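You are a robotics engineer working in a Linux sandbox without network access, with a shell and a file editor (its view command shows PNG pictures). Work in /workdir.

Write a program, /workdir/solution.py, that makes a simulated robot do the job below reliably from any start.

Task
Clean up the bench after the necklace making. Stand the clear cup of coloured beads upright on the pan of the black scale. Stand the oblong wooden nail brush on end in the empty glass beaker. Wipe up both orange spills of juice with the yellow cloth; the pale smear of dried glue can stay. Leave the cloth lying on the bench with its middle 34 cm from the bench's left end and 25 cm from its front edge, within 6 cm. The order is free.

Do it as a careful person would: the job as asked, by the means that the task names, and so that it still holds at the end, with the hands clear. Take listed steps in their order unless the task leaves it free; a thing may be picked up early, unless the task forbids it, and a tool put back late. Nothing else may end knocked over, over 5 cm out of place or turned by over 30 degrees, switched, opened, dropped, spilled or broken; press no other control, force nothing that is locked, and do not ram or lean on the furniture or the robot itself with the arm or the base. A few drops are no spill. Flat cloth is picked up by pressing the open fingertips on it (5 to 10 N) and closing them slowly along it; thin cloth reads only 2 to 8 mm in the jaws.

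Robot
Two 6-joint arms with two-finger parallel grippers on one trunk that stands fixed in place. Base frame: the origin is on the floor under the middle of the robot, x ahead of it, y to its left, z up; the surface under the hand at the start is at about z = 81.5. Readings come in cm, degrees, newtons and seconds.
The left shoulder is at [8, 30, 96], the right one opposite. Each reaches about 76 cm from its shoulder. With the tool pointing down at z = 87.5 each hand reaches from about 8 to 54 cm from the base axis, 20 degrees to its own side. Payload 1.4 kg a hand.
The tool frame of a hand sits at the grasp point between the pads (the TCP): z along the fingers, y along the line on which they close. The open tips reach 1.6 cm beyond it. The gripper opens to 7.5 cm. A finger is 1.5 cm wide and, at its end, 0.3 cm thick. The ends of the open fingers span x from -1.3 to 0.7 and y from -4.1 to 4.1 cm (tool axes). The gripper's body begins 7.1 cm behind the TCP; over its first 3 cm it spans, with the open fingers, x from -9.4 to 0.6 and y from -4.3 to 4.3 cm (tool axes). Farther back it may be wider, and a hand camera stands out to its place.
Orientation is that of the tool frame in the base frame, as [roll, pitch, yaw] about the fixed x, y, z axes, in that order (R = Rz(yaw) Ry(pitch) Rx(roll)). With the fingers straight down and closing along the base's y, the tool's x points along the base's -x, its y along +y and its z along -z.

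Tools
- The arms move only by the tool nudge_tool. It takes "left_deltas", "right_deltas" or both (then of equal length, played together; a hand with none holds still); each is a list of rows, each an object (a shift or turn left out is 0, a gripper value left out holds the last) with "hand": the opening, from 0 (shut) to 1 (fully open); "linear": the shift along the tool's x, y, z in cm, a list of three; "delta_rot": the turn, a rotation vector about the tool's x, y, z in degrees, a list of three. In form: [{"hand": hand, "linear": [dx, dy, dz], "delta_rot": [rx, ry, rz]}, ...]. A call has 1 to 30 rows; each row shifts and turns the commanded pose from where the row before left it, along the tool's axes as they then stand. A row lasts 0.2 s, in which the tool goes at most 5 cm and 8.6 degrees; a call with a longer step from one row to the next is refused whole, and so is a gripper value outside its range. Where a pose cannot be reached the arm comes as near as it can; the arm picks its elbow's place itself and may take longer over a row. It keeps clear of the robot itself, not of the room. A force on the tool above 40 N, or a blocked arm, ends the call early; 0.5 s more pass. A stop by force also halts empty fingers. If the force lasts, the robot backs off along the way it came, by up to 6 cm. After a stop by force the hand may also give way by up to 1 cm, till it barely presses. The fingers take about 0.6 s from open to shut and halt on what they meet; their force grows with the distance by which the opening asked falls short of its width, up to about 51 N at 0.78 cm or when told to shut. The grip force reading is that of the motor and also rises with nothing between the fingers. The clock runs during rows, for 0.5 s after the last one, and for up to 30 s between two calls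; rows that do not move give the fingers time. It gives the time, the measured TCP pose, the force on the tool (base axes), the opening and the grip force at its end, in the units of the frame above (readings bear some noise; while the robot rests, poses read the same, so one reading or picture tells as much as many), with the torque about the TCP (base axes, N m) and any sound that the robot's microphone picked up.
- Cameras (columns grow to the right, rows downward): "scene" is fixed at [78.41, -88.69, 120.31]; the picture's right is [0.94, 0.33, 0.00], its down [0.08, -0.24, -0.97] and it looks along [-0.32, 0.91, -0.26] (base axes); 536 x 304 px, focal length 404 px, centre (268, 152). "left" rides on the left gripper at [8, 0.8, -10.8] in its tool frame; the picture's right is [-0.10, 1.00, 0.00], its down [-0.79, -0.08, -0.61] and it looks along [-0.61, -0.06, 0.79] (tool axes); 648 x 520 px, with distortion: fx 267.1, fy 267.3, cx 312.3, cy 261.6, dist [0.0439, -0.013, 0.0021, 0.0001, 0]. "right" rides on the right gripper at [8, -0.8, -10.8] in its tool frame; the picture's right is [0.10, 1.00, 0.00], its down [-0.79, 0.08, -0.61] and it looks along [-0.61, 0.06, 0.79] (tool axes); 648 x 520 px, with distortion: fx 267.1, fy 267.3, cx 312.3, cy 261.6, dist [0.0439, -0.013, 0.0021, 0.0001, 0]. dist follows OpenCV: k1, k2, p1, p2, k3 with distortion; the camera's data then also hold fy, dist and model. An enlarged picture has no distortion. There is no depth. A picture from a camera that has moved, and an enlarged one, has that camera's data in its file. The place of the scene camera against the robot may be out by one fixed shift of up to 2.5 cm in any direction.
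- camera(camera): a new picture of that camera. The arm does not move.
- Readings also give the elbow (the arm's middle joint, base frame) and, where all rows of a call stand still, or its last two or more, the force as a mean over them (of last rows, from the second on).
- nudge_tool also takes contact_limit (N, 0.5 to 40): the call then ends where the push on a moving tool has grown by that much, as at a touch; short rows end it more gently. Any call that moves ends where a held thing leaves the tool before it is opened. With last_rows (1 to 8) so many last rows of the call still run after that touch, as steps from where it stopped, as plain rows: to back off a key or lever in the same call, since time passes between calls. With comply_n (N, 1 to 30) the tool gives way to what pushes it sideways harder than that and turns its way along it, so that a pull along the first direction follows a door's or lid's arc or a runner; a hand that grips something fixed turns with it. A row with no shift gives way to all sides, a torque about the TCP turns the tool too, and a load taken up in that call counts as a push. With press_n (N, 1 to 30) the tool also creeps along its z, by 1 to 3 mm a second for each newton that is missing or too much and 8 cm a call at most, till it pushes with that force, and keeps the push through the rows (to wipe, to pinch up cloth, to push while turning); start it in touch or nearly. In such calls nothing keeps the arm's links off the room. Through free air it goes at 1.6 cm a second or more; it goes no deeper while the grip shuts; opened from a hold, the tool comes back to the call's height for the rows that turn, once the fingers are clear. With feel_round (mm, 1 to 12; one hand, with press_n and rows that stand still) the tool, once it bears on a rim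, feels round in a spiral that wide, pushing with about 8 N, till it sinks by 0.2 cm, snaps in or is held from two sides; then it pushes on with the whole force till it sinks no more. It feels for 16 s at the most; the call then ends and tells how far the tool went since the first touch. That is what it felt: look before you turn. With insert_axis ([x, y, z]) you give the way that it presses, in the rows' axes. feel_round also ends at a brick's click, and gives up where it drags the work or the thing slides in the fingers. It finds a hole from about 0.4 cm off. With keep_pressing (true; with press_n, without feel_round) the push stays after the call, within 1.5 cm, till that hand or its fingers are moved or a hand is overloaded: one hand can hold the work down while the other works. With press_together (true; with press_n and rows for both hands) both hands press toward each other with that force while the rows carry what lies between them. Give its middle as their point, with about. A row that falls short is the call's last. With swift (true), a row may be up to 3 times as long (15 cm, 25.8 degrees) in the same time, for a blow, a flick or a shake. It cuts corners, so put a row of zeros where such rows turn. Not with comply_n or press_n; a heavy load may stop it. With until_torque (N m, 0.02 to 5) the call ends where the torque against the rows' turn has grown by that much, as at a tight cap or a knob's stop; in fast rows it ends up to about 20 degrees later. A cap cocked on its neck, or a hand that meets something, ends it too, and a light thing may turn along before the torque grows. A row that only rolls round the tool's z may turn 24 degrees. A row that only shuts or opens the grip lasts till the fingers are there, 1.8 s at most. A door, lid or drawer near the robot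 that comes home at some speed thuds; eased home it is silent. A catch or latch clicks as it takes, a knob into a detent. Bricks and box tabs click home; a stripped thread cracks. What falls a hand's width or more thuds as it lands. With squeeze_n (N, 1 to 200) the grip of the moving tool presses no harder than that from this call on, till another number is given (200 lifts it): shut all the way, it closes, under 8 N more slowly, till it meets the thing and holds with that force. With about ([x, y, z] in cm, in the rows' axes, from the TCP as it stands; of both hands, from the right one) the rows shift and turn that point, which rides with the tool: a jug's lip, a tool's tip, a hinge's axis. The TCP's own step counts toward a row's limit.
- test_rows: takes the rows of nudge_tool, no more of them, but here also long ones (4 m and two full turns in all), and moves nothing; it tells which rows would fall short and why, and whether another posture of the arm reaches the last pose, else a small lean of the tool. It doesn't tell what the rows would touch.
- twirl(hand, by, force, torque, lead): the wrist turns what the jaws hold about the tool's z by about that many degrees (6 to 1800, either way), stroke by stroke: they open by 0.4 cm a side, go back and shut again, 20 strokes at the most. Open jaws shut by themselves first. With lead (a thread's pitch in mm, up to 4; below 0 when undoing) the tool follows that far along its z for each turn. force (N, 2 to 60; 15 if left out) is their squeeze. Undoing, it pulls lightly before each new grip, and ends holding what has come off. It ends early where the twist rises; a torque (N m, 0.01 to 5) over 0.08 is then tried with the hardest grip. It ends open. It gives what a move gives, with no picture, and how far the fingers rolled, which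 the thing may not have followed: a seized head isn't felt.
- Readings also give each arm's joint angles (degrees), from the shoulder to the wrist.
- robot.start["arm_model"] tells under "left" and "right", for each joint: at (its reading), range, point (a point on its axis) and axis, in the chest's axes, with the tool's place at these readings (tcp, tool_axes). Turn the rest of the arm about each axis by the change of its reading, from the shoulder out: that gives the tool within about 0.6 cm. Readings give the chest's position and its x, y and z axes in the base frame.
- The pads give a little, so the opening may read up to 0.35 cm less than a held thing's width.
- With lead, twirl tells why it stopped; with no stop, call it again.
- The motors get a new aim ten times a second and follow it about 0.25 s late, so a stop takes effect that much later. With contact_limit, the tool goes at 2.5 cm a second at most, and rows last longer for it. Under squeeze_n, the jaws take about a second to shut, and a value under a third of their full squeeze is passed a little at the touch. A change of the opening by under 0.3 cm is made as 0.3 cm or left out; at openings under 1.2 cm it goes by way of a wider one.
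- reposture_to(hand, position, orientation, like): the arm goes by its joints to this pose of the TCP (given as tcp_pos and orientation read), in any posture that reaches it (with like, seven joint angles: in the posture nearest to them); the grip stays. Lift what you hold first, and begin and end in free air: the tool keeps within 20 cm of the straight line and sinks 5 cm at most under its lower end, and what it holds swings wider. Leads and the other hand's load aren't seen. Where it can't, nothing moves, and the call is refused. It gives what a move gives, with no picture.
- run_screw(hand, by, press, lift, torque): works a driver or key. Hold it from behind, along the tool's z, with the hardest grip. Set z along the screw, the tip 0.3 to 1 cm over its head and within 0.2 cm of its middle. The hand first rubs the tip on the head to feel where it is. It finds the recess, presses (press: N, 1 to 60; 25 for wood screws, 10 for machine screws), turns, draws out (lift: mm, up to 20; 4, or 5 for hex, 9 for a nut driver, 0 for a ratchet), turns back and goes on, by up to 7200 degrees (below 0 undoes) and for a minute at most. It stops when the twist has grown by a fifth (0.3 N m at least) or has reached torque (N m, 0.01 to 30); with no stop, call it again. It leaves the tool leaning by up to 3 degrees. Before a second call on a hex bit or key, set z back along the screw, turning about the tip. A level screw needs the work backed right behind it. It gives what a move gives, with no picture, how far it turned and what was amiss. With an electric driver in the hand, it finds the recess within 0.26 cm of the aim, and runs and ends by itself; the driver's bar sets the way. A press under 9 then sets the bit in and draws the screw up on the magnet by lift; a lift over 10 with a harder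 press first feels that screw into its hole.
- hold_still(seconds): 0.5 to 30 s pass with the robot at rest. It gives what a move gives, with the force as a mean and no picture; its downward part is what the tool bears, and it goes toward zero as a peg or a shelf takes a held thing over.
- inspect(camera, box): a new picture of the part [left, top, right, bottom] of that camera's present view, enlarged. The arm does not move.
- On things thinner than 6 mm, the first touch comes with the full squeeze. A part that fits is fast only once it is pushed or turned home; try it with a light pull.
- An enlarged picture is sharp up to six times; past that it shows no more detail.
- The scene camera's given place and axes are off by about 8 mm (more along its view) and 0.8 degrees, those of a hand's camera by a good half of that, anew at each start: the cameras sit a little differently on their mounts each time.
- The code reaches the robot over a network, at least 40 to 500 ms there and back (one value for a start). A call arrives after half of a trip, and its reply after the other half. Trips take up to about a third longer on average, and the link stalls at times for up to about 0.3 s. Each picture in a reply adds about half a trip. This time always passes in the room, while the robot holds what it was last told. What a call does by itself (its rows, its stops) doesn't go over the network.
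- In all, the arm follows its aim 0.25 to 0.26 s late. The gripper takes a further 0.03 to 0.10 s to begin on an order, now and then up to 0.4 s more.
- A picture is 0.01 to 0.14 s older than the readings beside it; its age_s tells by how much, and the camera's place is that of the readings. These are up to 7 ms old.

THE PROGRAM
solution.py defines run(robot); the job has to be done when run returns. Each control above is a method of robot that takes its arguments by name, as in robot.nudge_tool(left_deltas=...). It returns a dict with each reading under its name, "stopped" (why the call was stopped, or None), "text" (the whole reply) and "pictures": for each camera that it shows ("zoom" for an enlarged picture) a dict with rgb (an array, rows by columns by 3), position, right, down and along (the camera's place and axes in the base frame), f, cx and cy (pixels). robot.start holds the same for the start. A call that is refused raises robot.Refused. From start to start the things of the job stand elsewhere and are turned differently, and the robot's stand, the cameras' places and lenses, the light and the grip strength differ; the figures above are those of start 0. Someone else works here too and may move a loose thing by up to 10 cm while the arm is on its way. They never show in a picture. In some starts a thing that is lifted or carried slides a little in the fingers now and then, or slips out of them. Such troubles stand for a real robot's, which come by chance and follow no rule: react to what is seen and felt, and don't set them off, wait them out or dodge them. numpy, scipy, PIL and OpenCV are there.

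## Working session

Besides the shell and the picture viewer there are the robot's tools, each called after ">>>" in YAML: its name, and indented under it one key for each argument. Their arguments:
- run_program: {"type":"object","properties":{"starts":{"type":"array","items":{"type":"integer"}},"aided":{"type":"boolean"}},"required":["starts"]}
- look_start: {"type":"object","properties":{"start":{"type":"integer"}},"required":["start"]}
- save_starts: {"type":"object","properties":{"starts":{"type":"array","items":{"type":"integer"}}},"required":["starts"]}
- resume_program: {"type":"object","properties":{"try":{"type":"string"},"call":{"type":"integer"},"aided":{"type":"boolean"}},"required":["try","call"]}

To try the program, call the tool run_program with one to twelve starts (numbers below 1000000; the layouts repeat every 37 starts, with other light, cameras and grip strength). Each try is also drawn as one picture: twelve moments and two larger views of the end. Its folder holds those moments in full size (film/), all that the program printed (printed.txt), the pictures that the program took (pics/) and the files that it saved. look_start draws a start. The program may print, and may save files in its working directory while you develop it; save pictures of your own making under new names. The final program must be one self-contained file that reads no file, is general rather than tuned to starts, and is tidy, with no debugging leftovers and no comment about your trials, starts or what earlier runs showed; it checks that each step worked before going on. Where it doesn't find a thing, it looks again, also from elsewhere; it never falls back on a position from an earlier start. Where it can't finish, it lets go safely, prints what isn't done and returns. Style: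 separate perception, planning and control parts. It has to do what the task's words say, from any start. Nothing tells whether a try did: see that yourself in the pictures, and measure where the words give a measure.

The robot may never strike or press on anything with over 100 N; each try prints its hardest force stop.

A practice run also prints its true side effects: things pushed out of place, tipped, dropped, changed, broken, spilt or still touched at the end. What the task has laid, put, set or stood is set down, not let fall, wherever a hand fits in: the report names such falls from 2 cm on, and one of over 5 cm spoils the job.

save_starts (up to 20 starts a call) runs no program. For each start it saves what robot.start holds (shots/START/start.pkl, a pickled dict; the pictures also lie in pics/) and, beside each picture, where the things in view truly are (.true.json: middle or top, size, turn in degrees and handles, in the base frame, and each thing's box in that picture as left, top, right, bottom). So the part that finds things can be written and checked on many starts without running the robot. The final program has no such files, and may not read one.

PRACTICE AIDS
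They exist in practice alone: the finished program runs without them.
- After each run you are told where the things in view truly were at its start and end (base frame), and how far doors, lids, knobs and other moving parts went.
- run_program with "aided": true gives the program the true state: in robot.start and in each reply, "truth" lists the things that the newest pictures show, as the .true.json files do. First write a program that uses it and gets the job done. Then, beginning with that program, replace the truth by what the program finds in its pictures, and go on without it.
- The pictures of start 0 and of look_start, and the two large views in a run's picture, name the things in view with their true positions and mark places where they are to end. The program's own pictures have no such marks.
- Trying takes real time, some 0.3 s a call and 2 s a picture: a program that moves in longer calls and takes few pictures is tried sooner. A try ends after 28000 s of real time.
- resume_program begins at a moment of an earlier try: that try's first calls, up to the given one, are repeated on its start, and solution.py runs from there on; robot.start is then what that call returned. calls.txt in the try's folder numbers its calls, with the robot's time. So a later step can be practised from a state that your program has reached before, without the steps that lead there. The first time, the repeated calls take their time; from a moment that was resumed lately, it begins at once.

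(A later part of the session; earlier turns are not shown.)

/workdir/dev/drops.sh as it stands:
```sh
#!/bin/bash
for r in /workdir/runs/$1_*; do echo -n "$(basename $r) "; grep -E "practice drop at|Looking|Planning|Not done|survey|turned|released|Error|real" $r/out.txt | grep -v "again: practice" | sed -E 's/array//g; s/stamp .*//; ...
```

>>> run_program:
  starts: [20460,77,81,84,93,97,100,103]

```text
start 20460: the program ran to its end; ended at 608 s after 396 calls; force stops 0; side effects: none; picture: runs/035_start20460/film.png
truly, at the start (base frame, cm): bead cup middle [40.5, -41.3, 85.8], turned -88.0 degrees; kitchen scale pan top [61.8, -38.0, 83.3], turned -90.0 degrees; nail brush middle [44.6, 19.9, 83.2], turned 94.0 degrees; lab beaker middle [33.0, -24.6, 86.2], turned 29.0 degrees; cleaning cloth middle [56.2, -9.2, 81.6], its own corners [[43.9, 3.4, 81.6], [43.5, -20.5, 81.7], [67.7, -21.2, 81.6], [68.1, 2.7, 81.6]], 100% lying open; long workbench top [56.0, -60.0, 81.5], turned -90.0 degrees; kitchen scale tare button middle [51.4, -43.5, 83.4], slid to -0.0 (shut 0.0, open 0.2); rubber stamp middle [53.0, 15.0, 85.4], turned -90.0 degrees; index card middle [32.0, 12.0, 81.6], turned -90.0 degrees; kitchen scale middle [60.0, -38.0, 82.4], turned -90.0 degrees; plywood offcut middle [52.0, -49.0, 81.8], turned -40.0 degrees; plywood offcut middle [73.0, -27.0, 81.8], turned -110.0 degrees; ink pad middle [70.0, 11.0, 82.3], turned -90.0 degrees; left spring contact middle [61.1, -58.2, 84.1], slid to -0.0 (shut 0.0, open 0.4); tools drawer middle [36.2, -7.0, 55.4], slid to 0.0 (shut 0.0, open 35.0); battery charger middle [66.0, -60.0, 82.9], turned -90.0 degrees
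truly, at the end (base frame, cm): bead cup middle [60.6, -38.1, 87.6], turned -108.0 degrees; kitchen scale pan top [61.8, -38.0, 83.3], turned -90.0 degrees; nail brush middle [33.2, -10.1, 83.2], turned 113.0 degrees; lab beaker middle [33.0, -24.6, 86.2], turned 29.0 degrees; cleaning cloth middle [56.2, -9.2, 81.6], its own corners [[43.9, 3.4, 81.6], [43.5, -20.5, 81.7], [67.7, -21.2, 81.6], [68.1, 2.7, 81.6]], 100% lying open; long workbench top [56.0, -60.0, 81.5], turned -90.0 degrees; kitchen scale tare button middle [51.4, -43.5, 83.4], slid to -0.0 (shut 0.0, open 0.2); plywood offcut middle [52.0, -49.0, 81.8], turned -40.0 degrees
truly, parts that move: kitchen scale tare button slides from 0 (shut) to 2 (open) mm: -0 at the start, -0 to -0 on the way, -0 at the end; left spring contact slides from 0 (shut) to 4 (open) mm: -0 at the start, -0 to -0 on the way, -0 at the end; tools drawer slides from 0 (shut) to 350 (open) mm: 0 at the start, 0 to 0 on the way, 0 at the end; charger switch turns from -12 (shut) to 12 (open) degrees: -12 at the start, -12 to -12 on the way, -12 at the end; right spring contact slides from 0 (shut) to 4 (open) mm: -0 at the start, -0 to -0 on the way, -0 at the end; tester spring contact slides from 0 (shut) to 4 (open) mm: -0 at the start, -0 to -0 on the way, -0 at the end; test key slides from 0 (shut) to 2 (open) mm: -0 at the start, -0 to -0 on the way, -0 at the end

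start 77: the program ran to its end; ended at 435 s after 245 calls; force stops 0; side effects: cloth was laid on the spill, not wiped over it; picture: runs/035_start77/film.png
truly, at the start (base frame, cm): bead cup middle [42.7, -33.3, 85.8], turned 67.0 degrees; kitchen scale pan top [61.8, -33.0, 83.3], turned -90.0 degrees; nail brush middle [42.8, 16.0, 83.2], turned -56.0 degrees; lab beaker middle [28.6, -25.8, 86.2], turned 59.0 degrees; cleaning cloth middle [56.2, -4.2, 81.6], its own corners [[43.9, 8.4, 81.6], [43.5, -15.5, 81.7], [67.7, -16.2, 81.6], [68.1, 7.7, 81.6]], 100% lying open; long workbench top [56.0, -55.0, 81.5], turned -90.0 degrees; kitchen scale tare button middle [51.4, -38.5, 83.4], slid to -0.0 (shut 0.0, open 0.2); kitchen scale middle [60.0, -33.0, 82.4], turned -90.0 degrees; plywood offcut middle [52.0, -44.0, 81.8], turned -40.0 degrees; index card middle [32.0, 17.0, 81.6], turned -90.0 degrees; rubber stamp middle [53.0, 20.0, 85.4], turned -90.0 degrees; plywood offcut middle [73.0, -22.0, 81.8], turned -110.0 degrees; left spring contact middle [61.1, -53.2, 84.1], slid to -0.0 (shut 0.0, open 0.4); right spring contact middle [61.1, -56.8, 84.1], slid to -0.0 (shut 0.0, open 0.4); battery charger middle [66.0, -55.0, 82.9], turned -90.0 degrees; ink pad middle [70.0, 16.0, 82.3], turned -90.0 degrees
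truly, at the end (base frame, cm): bead cup middle [60.5, -32.8, 87.6], turned 49.0 degrees; kitchen scale pan top [61.8, -33.0, 83.3], turned -90.0 degrees; nail brush middle [28.7, -25.9, 86.6], turned -125.0 degrees; lab beaker middle [28.7, -25.7, 86.2], turned 59.0 degrees; cleaning cloth middle [55.4, -3.5, 81.6], its own corners [[44.5, 10.1, 81.6], [41.6, -13.3, 81.7], [65.6, -16.6, 81.6], [68.5, 7.1, 81.6]], 100% lying open; long workbench top [56.0, -55.0, 81.5], turned -90.0 degrees; plywood offcut middle [52.0, -44.0, 81.8], turned -40.0 degrees; kitchen scale tare button middle [51.4, -38.5, 83.4], slid to -0.0 (shut 0.0, open 0.2); index card middle [32.0, 17.0, 81.6], turned -90.0 degrees; battery tester middle [57.0, -70.0, 82.9], turned -98.0 degrees
truly, parts that move: kitchen scale tare button slides from 0 (shut) to 2 (open) mm: -0 at the start, -0 to -0 on the way, -0 at the end; left spring contact slides from 0 (shut) to 4 (open) mm: -0 at the start, -0 to -0 on the way, -0 at the end; right spring contact slides from 0 (shut) to 4 (open) mm: -0 at the start, -0 to -0 on the way, -0 at the end; charger switch turns from -12 (shut) to 12 (open) degrees: -12 at the start, -12 to -12 on the way, -12 at the end; tester spring contact slides from 0 (shut) to 4 (open) mm: -0 at the start, -0 to -0 on the way, -0 at the end; test key slides from 0 (shut) to 2 (open) mm: -0 at the start, -0 to -0 on the way, -0 at the end; tools drawer slides from 0 (shut) to 350 (open) mm: 0 at the start, 0 to 0 on the way, 0 at the end

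start 81: the program ran to its end; ended at 560 s after 280 calls; force stops 0; side effects: none; picture: runs/035_start81/film.png
truly, at the start (base frame, cm): bead cup middle [39.7, -18.0, 85.8], turned 95.0 degrees; kitchen scale pan top [61.8, -23.0, 83.3], turned -90.0 degrees; nail brush middle [42.3, 32.7, 83.2], turned -151.0 degrees; lab beaker middle [27.6, -19.2, 86.2], turned -173.0 degrees; cleaning cloth middle [56.2, 5.8, 81.6], its own corners [[43.9, 18.4, 81.6], [43.5, -5.5, 81.7], [67.7, -6.2, 81.6], [68.1, 17.7, 81.6]], 100% lying open; long workbench top [56.0, -45.0, 81.5], turned -90.0 degrees; index card middle [32.0, 27.0, 81.6], turned -90.0 degrees; kitchen scale tare button middle [51.4, -28.5, 83.4], slid to -0.0 (shut 0.0, open 0.2); rubber stamp middle [53.0, 30.0, 85.4], turned -90.0 degrees; plywood offcut middle [52.0, -34.0, 81.8], turned -40.0 degrees; kitchen scale middle [60.0, -23.0, 82.4], turned -90.0 degrees; ink pad middle [70.0, 26.0, 82.3], turned -90.0 degrees; battery charger middle [66.0, -45.0, 82.9], turned -90.0 degrees; charger switch middle [69.5, -47.7, 84.6], turned to -12.0 degrees (shut -12.0, open 12.0); battery tester middle [57.0, -60.0, 82.9], turned -98.0 degrees; test key middle [59.2, -60.3, 84.4], slid to -0.0 (shut 0.0, open 0.2)
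truly, at the end (base frame, cm): bead cup middle [60.8, -22.3, 87.6], turned 62.0 degrees; kitchen scale pan top [61.8, -23.0, 83.3], turned -90.0 degrees; nail brush middle [27.7, -19.2, 86.6], turned -75.0 degrees; lab beaker middle [27.6, -19.2, 86.2], turned -173.0 degrees; cleaning cloth middle [56.2, 5.8, 81.6], its own corners [[43.9, 18.4, 81.6], [43.5, -5.5, 81.7], [67.7, -6.2, 81.6], [68.1, 17.7, 81.6]], 100% lying open; long workbench top [56.0, -45.0, 81.5], turned -90.0 degrees; index card middle [32.0, 27.0, 81.6], turned -90.0 degrees; plywood offcut middle [52.0, -34.0, 81.8], turned -40.0 degrees; battery tester middle [57.0, -60.0, 82.9], turned -98.0 degrees; kitchen scale tare button middle [51.4, -28.5, 83.4], slid to -0.0 (shut 0.0, open 0.2); test key middle [59.2, -60.3, 84.4], slid to -0.0 (shut 0.0, open 0.2); rubber stamp middle [53.0, 30.0, 85.4], turned -90.0 degrees; rechargeable battery middle [56.0, -70.2, 82.6], turned 0.0 degrees
truly, parts that move: kitchen scale tare button slides from 0 (shut) to 2 (open) mm: -0 at the start, -0 to -0 on the way, -0 at the end; charger switch turns from -12 (shut) to 12 (open) degrees: -12 at the start, -12 to -12 on the way, -12 at the end; test key slides from 0 (shut) to 2 (open) mm: -0 at the start, -0 to -0 on the way, -0 at the end; left spring contact slides from 0 (shut) to 4 (open) mm: -0 at the start, -0 to -0 on the way, -0 at the end; right spring contact slides from 0 (shut) to 4 (open) mm: -0 at the start, -0 to -0 on the way, -0 at the end; tester spring contact slides from 0 (shut) to 4 (open) mm: -0 at the start, -0 to -0 on the way, -0 at the end; tools drawer slides from 0 (shut) to 350 (open) mm: 0 at the start, 0 to 0 on the way, 0 at the end

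start 84: the program ran to its end; ended at 420 s after 244 calls; force stops 0; side effects: none; picture: runs/035_start84/film.png
truly, at the start (base frame, cm): bead cup middle [36.0, -39.2, 85.8], turned -159.0 degrees; kitchen scale pan top [61.8, -38.0, 83.3], turned -90.0 degrees; nail brush middle [43.7, 8.1, 83.2], turned -40.0 degrees; lab beaker middle [23.6, -21.3, 86.2], turned -75.0 degrees; cleaning cloth middle [56.2, -9.2, 81.6], its own corners [[43.9, 3.4, 81.6], [43.5, -20.5, 81.7], [67.7, -21.2, 81.6], [68.1, 2.7, 81.6]], 100% lying open; long workbench top [56.0, -60.0, 81.5], turned -90.0 degrees; rubber stamp middle [53.0, 15.0, 85.4], turned -90.0 degrees; index card middle [32.0, 12.0, 81.6], turned -90.0 degrees; kitchen scale middle [60.0, -38.0, 82.4], turned -90.0 degrees; plywood offcut middle [52.0, -49.0, 81.8], turned -40.0 degrees; plywood offcut middle [73.0, -27.0, 81.8], turned -110.0 degrees; ink pad middle [70.0, 11.0, 82.3], turned -90.0 degrees; left spring contact middle [61.1, -58.2, 84.1], slid to -0.0 (shut 0.0, open 0.4); right spring contact middle [61.1, -61.8, 84.1], slid to -0.0 (shut 0.0, open 0.4); battery charger middle [66.0, -60.0, 82.9], turned -90.0 degrees; charger switch middle [69.5, -62.7, 84.6], turned to -12.0 degrees (shut -12.0, open 12.0)
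truly, at the end (base frame, cm): bead cup middle [61.0, -37.6, 87.6], turned 179.0 degrees; kitchen scale pan top [61.8, -38.0, 83.3], turned -90.0 degrees; nail brush middle [23.8, -21.2, 86.7], turned 67.0 degrees; lab beaker middle [23.6, -21.3, 86.2], turned -76.0 degrees; cleaning cloth middle [56.2, -9.2, 81.6], its own corners [[43.9, 3.4, 81.6], [43.5, -20.5, 81.7], [67.7, -21.2, 81.6], [68.1, 2.7, 81.6]], 100% lying open; long workbench top [56.0, -60.0, 81.5], turned -90.0 degrees; plywood offcut middle [52.0, -49.0, 81.8], turned -40.0 degrees; index card middle [32.0, 12.0, 81.6], turned -90.0 degrees
truly, parts that move: left spring contact slides from 0 (shut) to 4 (open) mm: -0 at the start, -0 to -0 on the way, -0 at the end; right spring contact slides from 0 (shut) to 4 (open) mm: -0 at the start, -0 to -0 on the way, -0 at the end; charger switch turns from -12 (shut) to 12 (open) degrees: -12 at the start, -12 to -12 on the way, -12 at the end; kitchen scale tare button slides from 0 (shut) to 2 (open) mm: -0 at the start, -0 to -0 on the way, -0 at the end; tester spring contact slides from 0 (shut) to 4 (open) mm: -0 at the start, -0 to -0 on the way, -0 at the end; test key slides from 0 (shut) to 2 (open) mm: -0 at the start, -0 to -0 on the way, -0 at the end

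start 93: the program ran to its end; ended at 427 s after 240 calls; force stops 0; side effects: cloth was laid on the spill, not wiped over it; picture: runs/035_start93/film.png
truly, at the start (base frame, cm): bead cup middle [39.6, -24.5, 85.8], turned 173.0 degrees; kitchen scale pan top [61.8, -33.0, 83.3], turned -90.0 degrees; nail brush middle [45.9, 25.4, 83.2], turned -62.0 degrees; lab beaker middle [24.2, -19.8, 86.2], turned -147.0 degrees; cleaning cloth middle [56.2, -4.2, 81.6], its own corners [[43.9, 8.4, 81.6], [43.5, -15.5, 81.7], [67.7, -16.2, 81.6], [68.1, 7.7, 81.6]], 100% lying open; index card middle [32.0, 17.0, 81.6], turned -90.0 degrees; rubber stamp middle [53.0, 20.0, 85.4], turned -90.0 degrees; kitchen scale tare button middle [51.4, -38.5, 83.4], slid to -0.0 (shut 0.0, open 0.2); plywood offcut middle [52.0, -44.0, 81.8], turned -40.0 degrees; kitchen scale middle [60.0, -33.0, 82.4], turned -90.0 degrees; ink pad middle [70.0, 16.0, 82.3], turned -90.0 degrees; right spring contact middle [61.1, -56.8, 84.1], slid to -0.0 (shut 0.0, open 0.4); plywood offcut middle [73.0, -22.0, 81.8], turned -110.0 degrees; battery charger middle [66.0, -55.0, 82.9], turned -90.0 degrees
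truly, at the end (base frame, cm): bead cup middle [59.6, -32.4, 87.6], turned 135.0 degrees; kitchen scale pan top [61.8, -33.0, 83.3], turned -90.0 degrees; nail brush middle [24.3, -19.8, 86.6], turned -144.0 degrees; lab beaker middle [24.3, -20.0, 86.2], turned -146.0 degrees; cleaning cloth middle [56.3, -4.1, 81.6], its own corners [[44.2, 8.6, 81.6], [43.4, -15.3, 81.7], [67.6, -16.3, 81.6], [68.4, 7.6, 81.6]], 100% lying open; long workbench top [56.0, -55.0, 81.5], turned -90.0 degrees; plywood offcut middle [52.0, -44.0, 81.8], turned -40.0 degrees; kitchen scale tare button middle [51.4, -38.5, 83.4], slid to -0.0 (shut 0.0, open 0.2); index card middle [32.0, 17.0, 81.6], turned -90.0 degrees
truly, parts that move: kitchen scale tare button slides from 0 (shut) to 2 (open) mm: -0 at the start, -0 to -0 on the way, -0 at the end; right spring contact slides from 0 (shut) to 4 (open) mm: -0 at the start, -0 to -0 on the way, -0 at the end; tester spring contact slides from 0 (shut) to 4 (open) mm: -0 at the start, -0 to -0 on the way, -0 at the end; left spring contact slides from 0 (shut) to 4 (open) mm: -0 at the start, -0 to -0 on the way, -0 at the end; charger switch turns from -12 (shut) to 12 (open) degrees: -12 at the start, -12 to -12 on the way, -12 at the end; test key slides from 0 (shut) to 2 (open) mm: -0 at the start, -0 to -0 on the way, -0 at the end

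start 97: the program ran to its end; ended at 518 s after 250 calls; force stops 0; side effects: none; picture: runs/035_start97/film.png
truly, at the start (base frame, cm): bead cup middle [41.1, 1.8, 85.8], turned -106.0 degrees; kitchen scale pan top [66.8, 2.0, 83.3], turned -90.0 degrees; nail brush middle [45.2, 51.7, 83.2], turned 53.0 degrees; lab beaker middle [30.7, 15.0, 86.2], turned 98.0 degrees; cleaning cloth middle [61.2, 30.8, 81.6], its own corners [[48.9, 43.4, 81.6], [48.5, 19.5, 81.7], [72.7, 18.8, 81.6], [73.1, 42.7, 81.6]], 100% lying open; long workbench top [61.0, -20.0, 81.5], turned -90.0 degrees; tester spring contact middle [57.1, -34.3, 84.1], slid to -0.0 (shut 0.0, open 0.4); index card middle [37.0, 52.0, 81.6], turned -90.0 degrees; battery tester middle [62.0, -35.0, 82.9], turned -98.0 degrees; right spring contact middle [66.1, -21.8, 84.1], slid to -0.0 (shut 0.0, open 0.4); plywood offcut middle [57.0, -9.0, 81.8], turned -40.0 degrees; rechargeable battery middle [61.0, -49.2, 82.6], turned 0.0 degrees; battery tray middle [61.0, -49.0, 82.4], turned -90.0 degrees; rubber stamp middle [58.0, 55.0, 85.4], turned -90.0 degrees; kitchen scale tare button middle [56.4, -3.5, 83.4], slid to -0.0 (shut 0.0, open 0.2); rechargeable battery middle [61.0, -53.2, 82.6], turned 0.0 degrees
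truly, at the end (base frame, cm): bead cup middle [63.4, 0.7, 87.6], turned -148.0 degrees; kitchen scale pan top [66.8, 2.0, 83.3], turned -90.0 degrees; lab beaker middle [30.7, 15.1, 86.2], turned 98.0 degrees; cleaning cloth middle [61.2, 30.8, 81.6], its own corners [[48.9, 43.3, 81.6], [48.5, 19.4, 81.7], [72.7, 18.8, 81.6], [73.1, 42.7, 81.6]], 100% lying open; long workbench top [61.0, -20.0, 81.5], turned -90.0 degrees; index card middle [37.0, 52.0, 81.6], turned -90.0 degrees; rubber stamp middle [58.0, 55.0, 85.4], turned -90.0 degrees; cross screwdriver middle [55.0, -68.0, 83.0], turned -84.0 degrees; rechargeable battery middle [61.0, -49.2, 82.6], turned 0.0 degrees; rechargeable battery middle [61.0, -53.2, 82.6], turned 0.0 degrees; battery tray middle [61.0, -49.0, 82.4], turned -90.0 degrees
truly, parts that move: tester spring contact slides from 0 (shut) to 4 (open) mm: -0 at the start, -0 to -0 on the way, -0 at the end; right spring contact slides from 0 (shut) to 4 (open) mm: -0 at the start, -0 to -0 on the way, -0 at the end; kitchen scale tare button slides from 0 (shut) to 2 (open) mm: -0 at the start, -0 to -0 on the way, -0 at the end; test key slides from 0 (shut) to 2 (open) mm: -0 at the start, -0 to -0 on the way, -0 at the end; left spring contact slides from 0 (shut) to 4 (open) mm: -0 at the start, -0 to -0 on the way, -0 at the end; charger switch turns from -12 (shut) to 12 (open) degrees: -12 at the start, -12 to -12 on the way, -12 at the end; tools drawer slides from 0 (shut) to 350 (open) mm: 0 at the start, 0 to 0 on the way, 0 at the end

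start 100: the program ran to its end; ended at 463 s after 244 calls; force stops 0; side effects: none; picture: runs/035_start100/film.png
truly, at the start (base frame, cm): bead cup middle [39.6, -20.1, 85.8], turned -83.0 degrees; kitchen scale pan top [61.8, -23.0, 83.3], turned -90.0 degrees; nail brush middle [45.6, 29.9, 83.2], turned 96.0 degrees; lab beaker middle [29.6, -21.8, 86.2], turned 164.0 degrees; cleaning cloth middle [56.2, 5.8, 81.6], its own corners [[43.9, 18.4, 81.6], [43.5, -5.5, 81.7], [67.7, -6.2, 81.6], [68.1, 17.7, 81.6]], 100% lying open; long workbench top [56.0, -45.0, 81.5], turned -90.0 degrees; index card middle [32.0, 27.0, 81.6], turned -90.0 degrees; kitchen scale tare button middle [51.4, -28.5, 83.4], slid to -0.0 (shut 0.0, open 0.2); plywood offcut middle [52.0, -34.0, 81.8], turned -40.0 degrees; rubber stamp middle [53.0, 30.0, 85.4], turned -90.0 degrees; kitchen scale middle [60.0, -23.0, 82.4], turned -90.0 degrees; ink pad middle [70.0, 26.0, 82.3], turned -90.0 degrees; battery charger middle [66.0, -45.0, 82.9], turned -90.0 degrees; charger switch middle [69.5, -47.7, 84.6], turned to -12.0 degrees (shut -12.0, open 12.0); battery tester middle [57.0, -60.0, 82.9], turned -98.0 degrees; test key middle [59.2, -60.3, 84.4], slid to -0.0 (shut 0.0, open 0.2)
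truly, at the end (base frame, cm): bead cup middle [59.9, -23.4, 87.6], turned -62.0 degrees; kitchen scale pan top [61.8, -23.0, 83.3], turned -90.0 degrees; nail brush middle [29.2, -23.6, 86.6], turned 151.0 degrees; lab beaker middle [29.2, -23.2, 86.2], turned 151.0 degrees; cleaning cloth middle [56.2, 5.8, 81.6], its own corners [[43.9, 18.4, 81.6], [43.5, -5.5, 81.7], [67.7, -6.2, 81.6], [68.1, 17.7, 81.6]], 100% lying open; long workbench top [56.0, -45.0, 81.5], turned -90.0 degrees; plywood offcut middle [52.0, -34.0, 81.8], turned -40.0 degrees; battery tester middle [57.0, -60.0, 82.9], turned -98.0 degrees; test key middle [59.2, -60.3, 84.4], slid to -0.0 (shut 0.0, open 0.2); rubber stamp middle [53.0, 30.0, 85.4], turned -90.0 degrees; kitchen scale tare button middle [51.4, -28.5, 83.4], slid to -0.0 (shut 0.0, open 0.2); rechargeable battery middle [56.0, -70.2, 82.6], turned 0.0 degrees
truly, parts that move: kitchen scale tare button slides from 0 (shut) to 2 (open) mm: -0 at the start, -0 to -0 on the way, -0 at the end; charger switch turns from -12 (shut) to 12 (open) degrees: -12 at the start, -12 to -12 on the way, -12 at the end; test key slides from 0 (shut) to 2 (open) mm: -0 at the start, -0 to -0 on the way, -0 at the end; left spring contact slides from 0 (shut) to 4 (open) mm: -0 at the start, -0 to -0 on the way, -0 at the end; right spring contact slides from 0 (shut) to 4 (open) mm: -0 at the start, -0 to -0 on the way, -0 at the end; tester spring contact slides from 0 (shut) to 4 (open) mm: -0 at the start, -0 to -0 on the way, -0 at the end

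start 103: the program ran to its end; ended at 305 s after 166 calls; force stops 0; side effects: none; picture: runs/035_start103/film.png
truly, at the start (base frame, cm): bead cup middle [35.8, -9.7, 85.8], turned -85.0 degrees; kitchen scale pan top [61.8, -23.0, 83.3], turned -90.0 degrees; nail brush middle [43.5, 26.9, 83.2], turned 149.0 degrees; lab beaker middle [33.4, -22.9, 86.2], turned 20.0 degrees; cleaning cloth middle [56.2, 5.8, 81.6], its own corners [[43.9, 18.4, 81.6], [43.5, -5.5, 81.7], [67.7, -6.2, 81.6], [68.1, 17.7, 81.6]], 100% lying open; long workbench top [56.0, -45.0, 81.5], turned -90.0 degrees; index card middle [32.0, 27.0, 81.6], turned -90.0 degrees; kitchen scale tare button middle [51.4, -28.5, 83.4], slid to -0.0 (shut 0.0, open 0.2); rubber stamp middle [53.0, 30.0, 85.4], turned -90.0 degrees; plywood offcut middle [52.0, -34.0, 81.8], turned -40.0 degrees; kitchen scale middle [60.0, -23.0, 82.4], turned -90.0 degrees; ink pad middle [70.0, 26.0, 82.3], turned -90.0 degrees; battery charger middle [66.0, -45.0, 82.9], turned -90.0 degrees; charger switch middle [69.5, -47.7, 84.6], turned to -12.0 degrees (shut -12.0, open 12.0); battery tester middle [57.0, -60.0, 82.9], turned -98.0 degrees; test key middle [59.2, -60.3, 84.4], slid to -0.0 (shut 0.0, open 0.2)
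truly, at the end (base frame, cm): bead cup middle [60.9, -22.5, 87.6], turned -130.0 degrees; kitchen scale pan top [61.8, -23.0, 83.3], turned -90.0 degrees; nail brush middle [39.7, -19.5, 83.3], turned 97.0 degrees; lab beaker middle [33.4, -22.9, 86.2], turned 19.0 degrees; cleaning cloth middle [56.1, 6.0, 81.6], its own corners [[44.1, 18.7, 81.6], [43.2, -5.1, 81.7], [67.4, -6.2, 81.6], [68.2, 17.6, 81.6]], 100% lying open; long workbench top [56.0, -45.0, 81.5], turned -90.0 degrees; index card middle [32.0, 27.0, 81.6], turned -90.0 degrees; plywood offcut middle [52.0, -34.0, 81.8], turned -40.0 degrees; rubber stamp middle [53.0, 30.0, 85.4], turned -90.0 degrees; battery tester middle [57.0, -60.0, 82.9], turned -98.0 degrees; kitchen scale tare button middle [51.4, -28.5, 83.4], slid to -0.0 (shut 0.0, open 0.2); test key middle [59.2, -60.3, 84.4], slid to -0.0 (shut 0.0, open 0.2); rechargeable battery middle [56.0, -70.2, 82.6], turned 0.0 degrees
truly, parts that move: kitchen scale tare button slides from 0 (shut) to 2 (open) mm: -0 at the start, -0 to -0 on the way, -0 at the end; charger switch turns from -12 (shut) to 12 (open) degrees: -12 at the start, -12 to -12 on the way, -12 at the end; test key slides from 0 (shut) to 2 (open) mm: -0 at the start, -0 to -0 on the way, -0 at the end; right spring contact slides from 0 (shut) to 4 (open) mm: -0 at the start, -0 to -0 on the way, -0 at the end; left spring contact slides from 0 (shut) to 4 (open) mm: -0 at the start, -0 to -0 on the way, -0 at the end; tester spring contact slides from 0 (shut) to 4 (open) mm: -0 at the start, -0 to -0 on the way, -0 at the end; tools drawer slides from 0 (shut) to 350 (open) mm: 0 at the start, 0 to 0 on the way, 0 at the end
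```

```bash
cd /workdir; dev/drops.sh 035
```

```text
035_start100 67 DROP 29 of 40|107 S 36.71, 3.27, 83.2 , 1. , -0.1, 0. , -0., -0., -1. |115 Planning anew: the brush has moved.|135 turned 38.02 1.88 83.2 |148 DROP 17 of 31|186 S 31.63, -15.61, 83.2 , -0.92, 0.4 , 0. , -0.4 , -0.92, 0. |209 released 29.35 -23.25 91.7 |244 S True brush None |244 real 725 cpu 68|
035_start103 70 turned 41.91 25.65 83.2 |80 DROP 24 of 37|119 S 44.77, 6.78, 83.2 , 0.85, 0.52, 0. , 0.52, -0.85, 0. |129 DROP 26 of 30|166 S True brush None |166 real 517 cpu 47|
035_start20460 66 DROP 18 of 39|105 S 33.5 , -13.97, 83.2 , -0.43, 0.9 , 0. , 0., 0., -1. |108 Looking again: the brush is out of sight.|145 S 34.98, -16.13, 83.2 , -0.39, 0.92, 0. , 0., 0., -1. |158 DROP 13 of 28|159 Looking again: the right arm stopped: stopped in row 8 right hand: the held thing left the |194 S 31.91, -10.65, 83.2 , 0.01, 1. , 0. , 0., -0., -1. |198 Looking again: the brush is out of sight.|235 S 31.8 , -10.69, 83.2 , -0., 1., 0., 0., 0., -1. |239 Looking again: the brush is out of sight.|276 S 32.16, -10.57, 83.2 , -0.01, 1. , 0. , 0., 0., -1. |279 Looking again: the brush is out of sight.|314 S 32.1 , -10.39, 83.2 , -0.04, 1. , 0. , 0., 0., -1. |318 Looking again: the brush is out of sight.|355 S 31.85, -10.66, 83.2 , -0., 1., 0., 0., 0., -1. |359 Looking again: the brush is out of sight.|396 S 32.11, -10.54, 83.2 , -0.02, 1. , 0. , 0., 0., -1. |396 Not done: the brush is not in the beaker.|396 real 969 cpu 103|
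035_start77 68 turned 41.8 17.44 83.2 |81 DROP 25 of 35|120 S 47.67, -2.47, 83.2 , 0.9 , 0.43, 0. , -0.43, 0.9 , 0. |132 DROP 16 of 33|169 S 22.36, 1.72, 83.2 , -0.97, 0.24, 0. , 0., 0., 1. |185 turned 29.46 2.29 83.2 |209 released 28.9 -26.16 91.56|245 S True brush None |245 real 752 cpu 72|
035_start81 69 turned 41.99 30.18 83.2 |79 DROP 22 of 35|118 S 49.74, -8.53, 83.2 , -0.7 , 0.72, 0. , 0., 0., -1. |129 DROP 25 of 26|166 S 35.11, -16.78, 83.2 , 0.47, 0.88, 0. , 0., -0., -1. |178 Looking again: no free route for the arm.|219 S 35.4, -17.2, 83.2, 0.46, 0.89, 0. , 0., -0., -1. |243 released 28.44 -18.91 91.93|280 S True brush None |280 real 858 cpu 76|
035_start84 69 turned 41.7 9.73 83.2 |79 DROP 34 of 44|119 S 31.15, -14.43, 83.2 , 0.83, 0.55, 0. , -0.55, 0.83, 0. |136 turned 29.99 -13.96 83.2 |150 DROP 24 of 32|188 S 38.18, -22.19, 83.2 , -0.29, 0.96, 0. , 0., 0., 1. |209 released 24.07 -21.46 91.84|244 S True brush None |244 real 697 cpu 68|
035_start93 66 DROP 16 of 37|106 S 49.39, 5.22, 83.2 , 1. , 0.09, 0. , 0., 0., 1. |119 turned 50.23 5.79 83.2 |132 DROP 27 of 31|170 S 32.53, -16.33, 83.2 , 0.31, 0.95, 0. , 0., 0., 1. |183 turned 33.85 -18.06 83.2 |205 released 24.61 -20.03 90.67|240 S True brush None |240 real 743 cpu 73|
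035_start97 65 turned 46.11 50. 83.2 |75 DROP 26 of 27|112 S 43.89, 17.99, 83.2 , -0.69, 0.73, 0. , 0.73, 0.69, 0. |128 turned 41.77 18.06 83.2 |138 DROP 22 of 33|175 S 50.87, 22.49, 83.2 , 0.85, 0.53, 0. , 0., -0., -1. |191 turned 50.01 21.86 83.2 |214 released 30.93 15.5 91.31|250 S True brush None |250 real 831 cpu 87|
```

```bash
cd /workdir; ls; ls dev; wc -l src/*; cat dev/build.sh; ls runs | tail -30
```

```text
__pycache__
dev
pics
runs
shots
solution.py
src
start0
view
beakh.py
beakm.py
beakset.py
beaktest.py
beakv.py
beakz.py
brushset.py
brushtest.py
build.sh
cam0.py
cardv.py
carry.py
cover.py
cover2.py
crops.py
dbg1.py
dbg10.py
dbg11.py
dbg12.py
dbg13.py
dbg14.py
dbg15.py
dbg16.py
dbg17.py
dbg18.py
dbg2.py
dbg3.py
dbg4.py
dbg5.py
dbg6.py
dbg7.py
dbg8.py
dbg9.py
dragtest.py
drops.sh
ed.py
endv.py
fake.py
gt.py
gt2.py
gt3.py
heldset.py
juicetest.py
kin0.py
landmarks.py
load.py
mkresume.py
mont.py
o.sh
pics.py
plantest.py
pm.py
pp.py
probe_head.py
rec.py
rolltest.py
scaleall.py
scalefit.py
scaletest.py
scalev.py
settles.py
showlog.py
sidev.py
standtest.py
sum.py
survroll.py
survtest.py
t_cloth1.py
t_drop.py
t_lenient.py
t_nocloth.py
t_resume.py
t_spills.py
tab.py
tintv.py
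topv.py
tr.py
tv.py
upside.py
waytest.py
  208 src/p1_geometry.py
  192 src/p2a_views.py
  516 src/p2b_finders.py
  564 src/p3_planning.py
  189 src/p4_control.py
  430 src/p5_job.py
 2099 total
#!/bin/bash
cd /workdir; cat src/p*.py > solution.py
for f in "$@"; do [ "$f" = dev ] && cat dev/rec.py >> solution.py || cat "$f" >> solution.py; done
python -m py_compile solution.py && wc -l solution.py
031_start7430
031_start7433
032_start20017
032_start20056
032_start20095
032_start20134
032_start20172
032_start20210
032_start20250
032_start20290
032_start20333
032_start20375
032_start20418
032_start20460
034_start106
034_start109
034_start134
034_start20172
034_start20460
034_start74
034_start75
034_start89
035_start100
035_start103
035_start20460
035_start77
035_start81
035_start84
035_start93
035_start97
```

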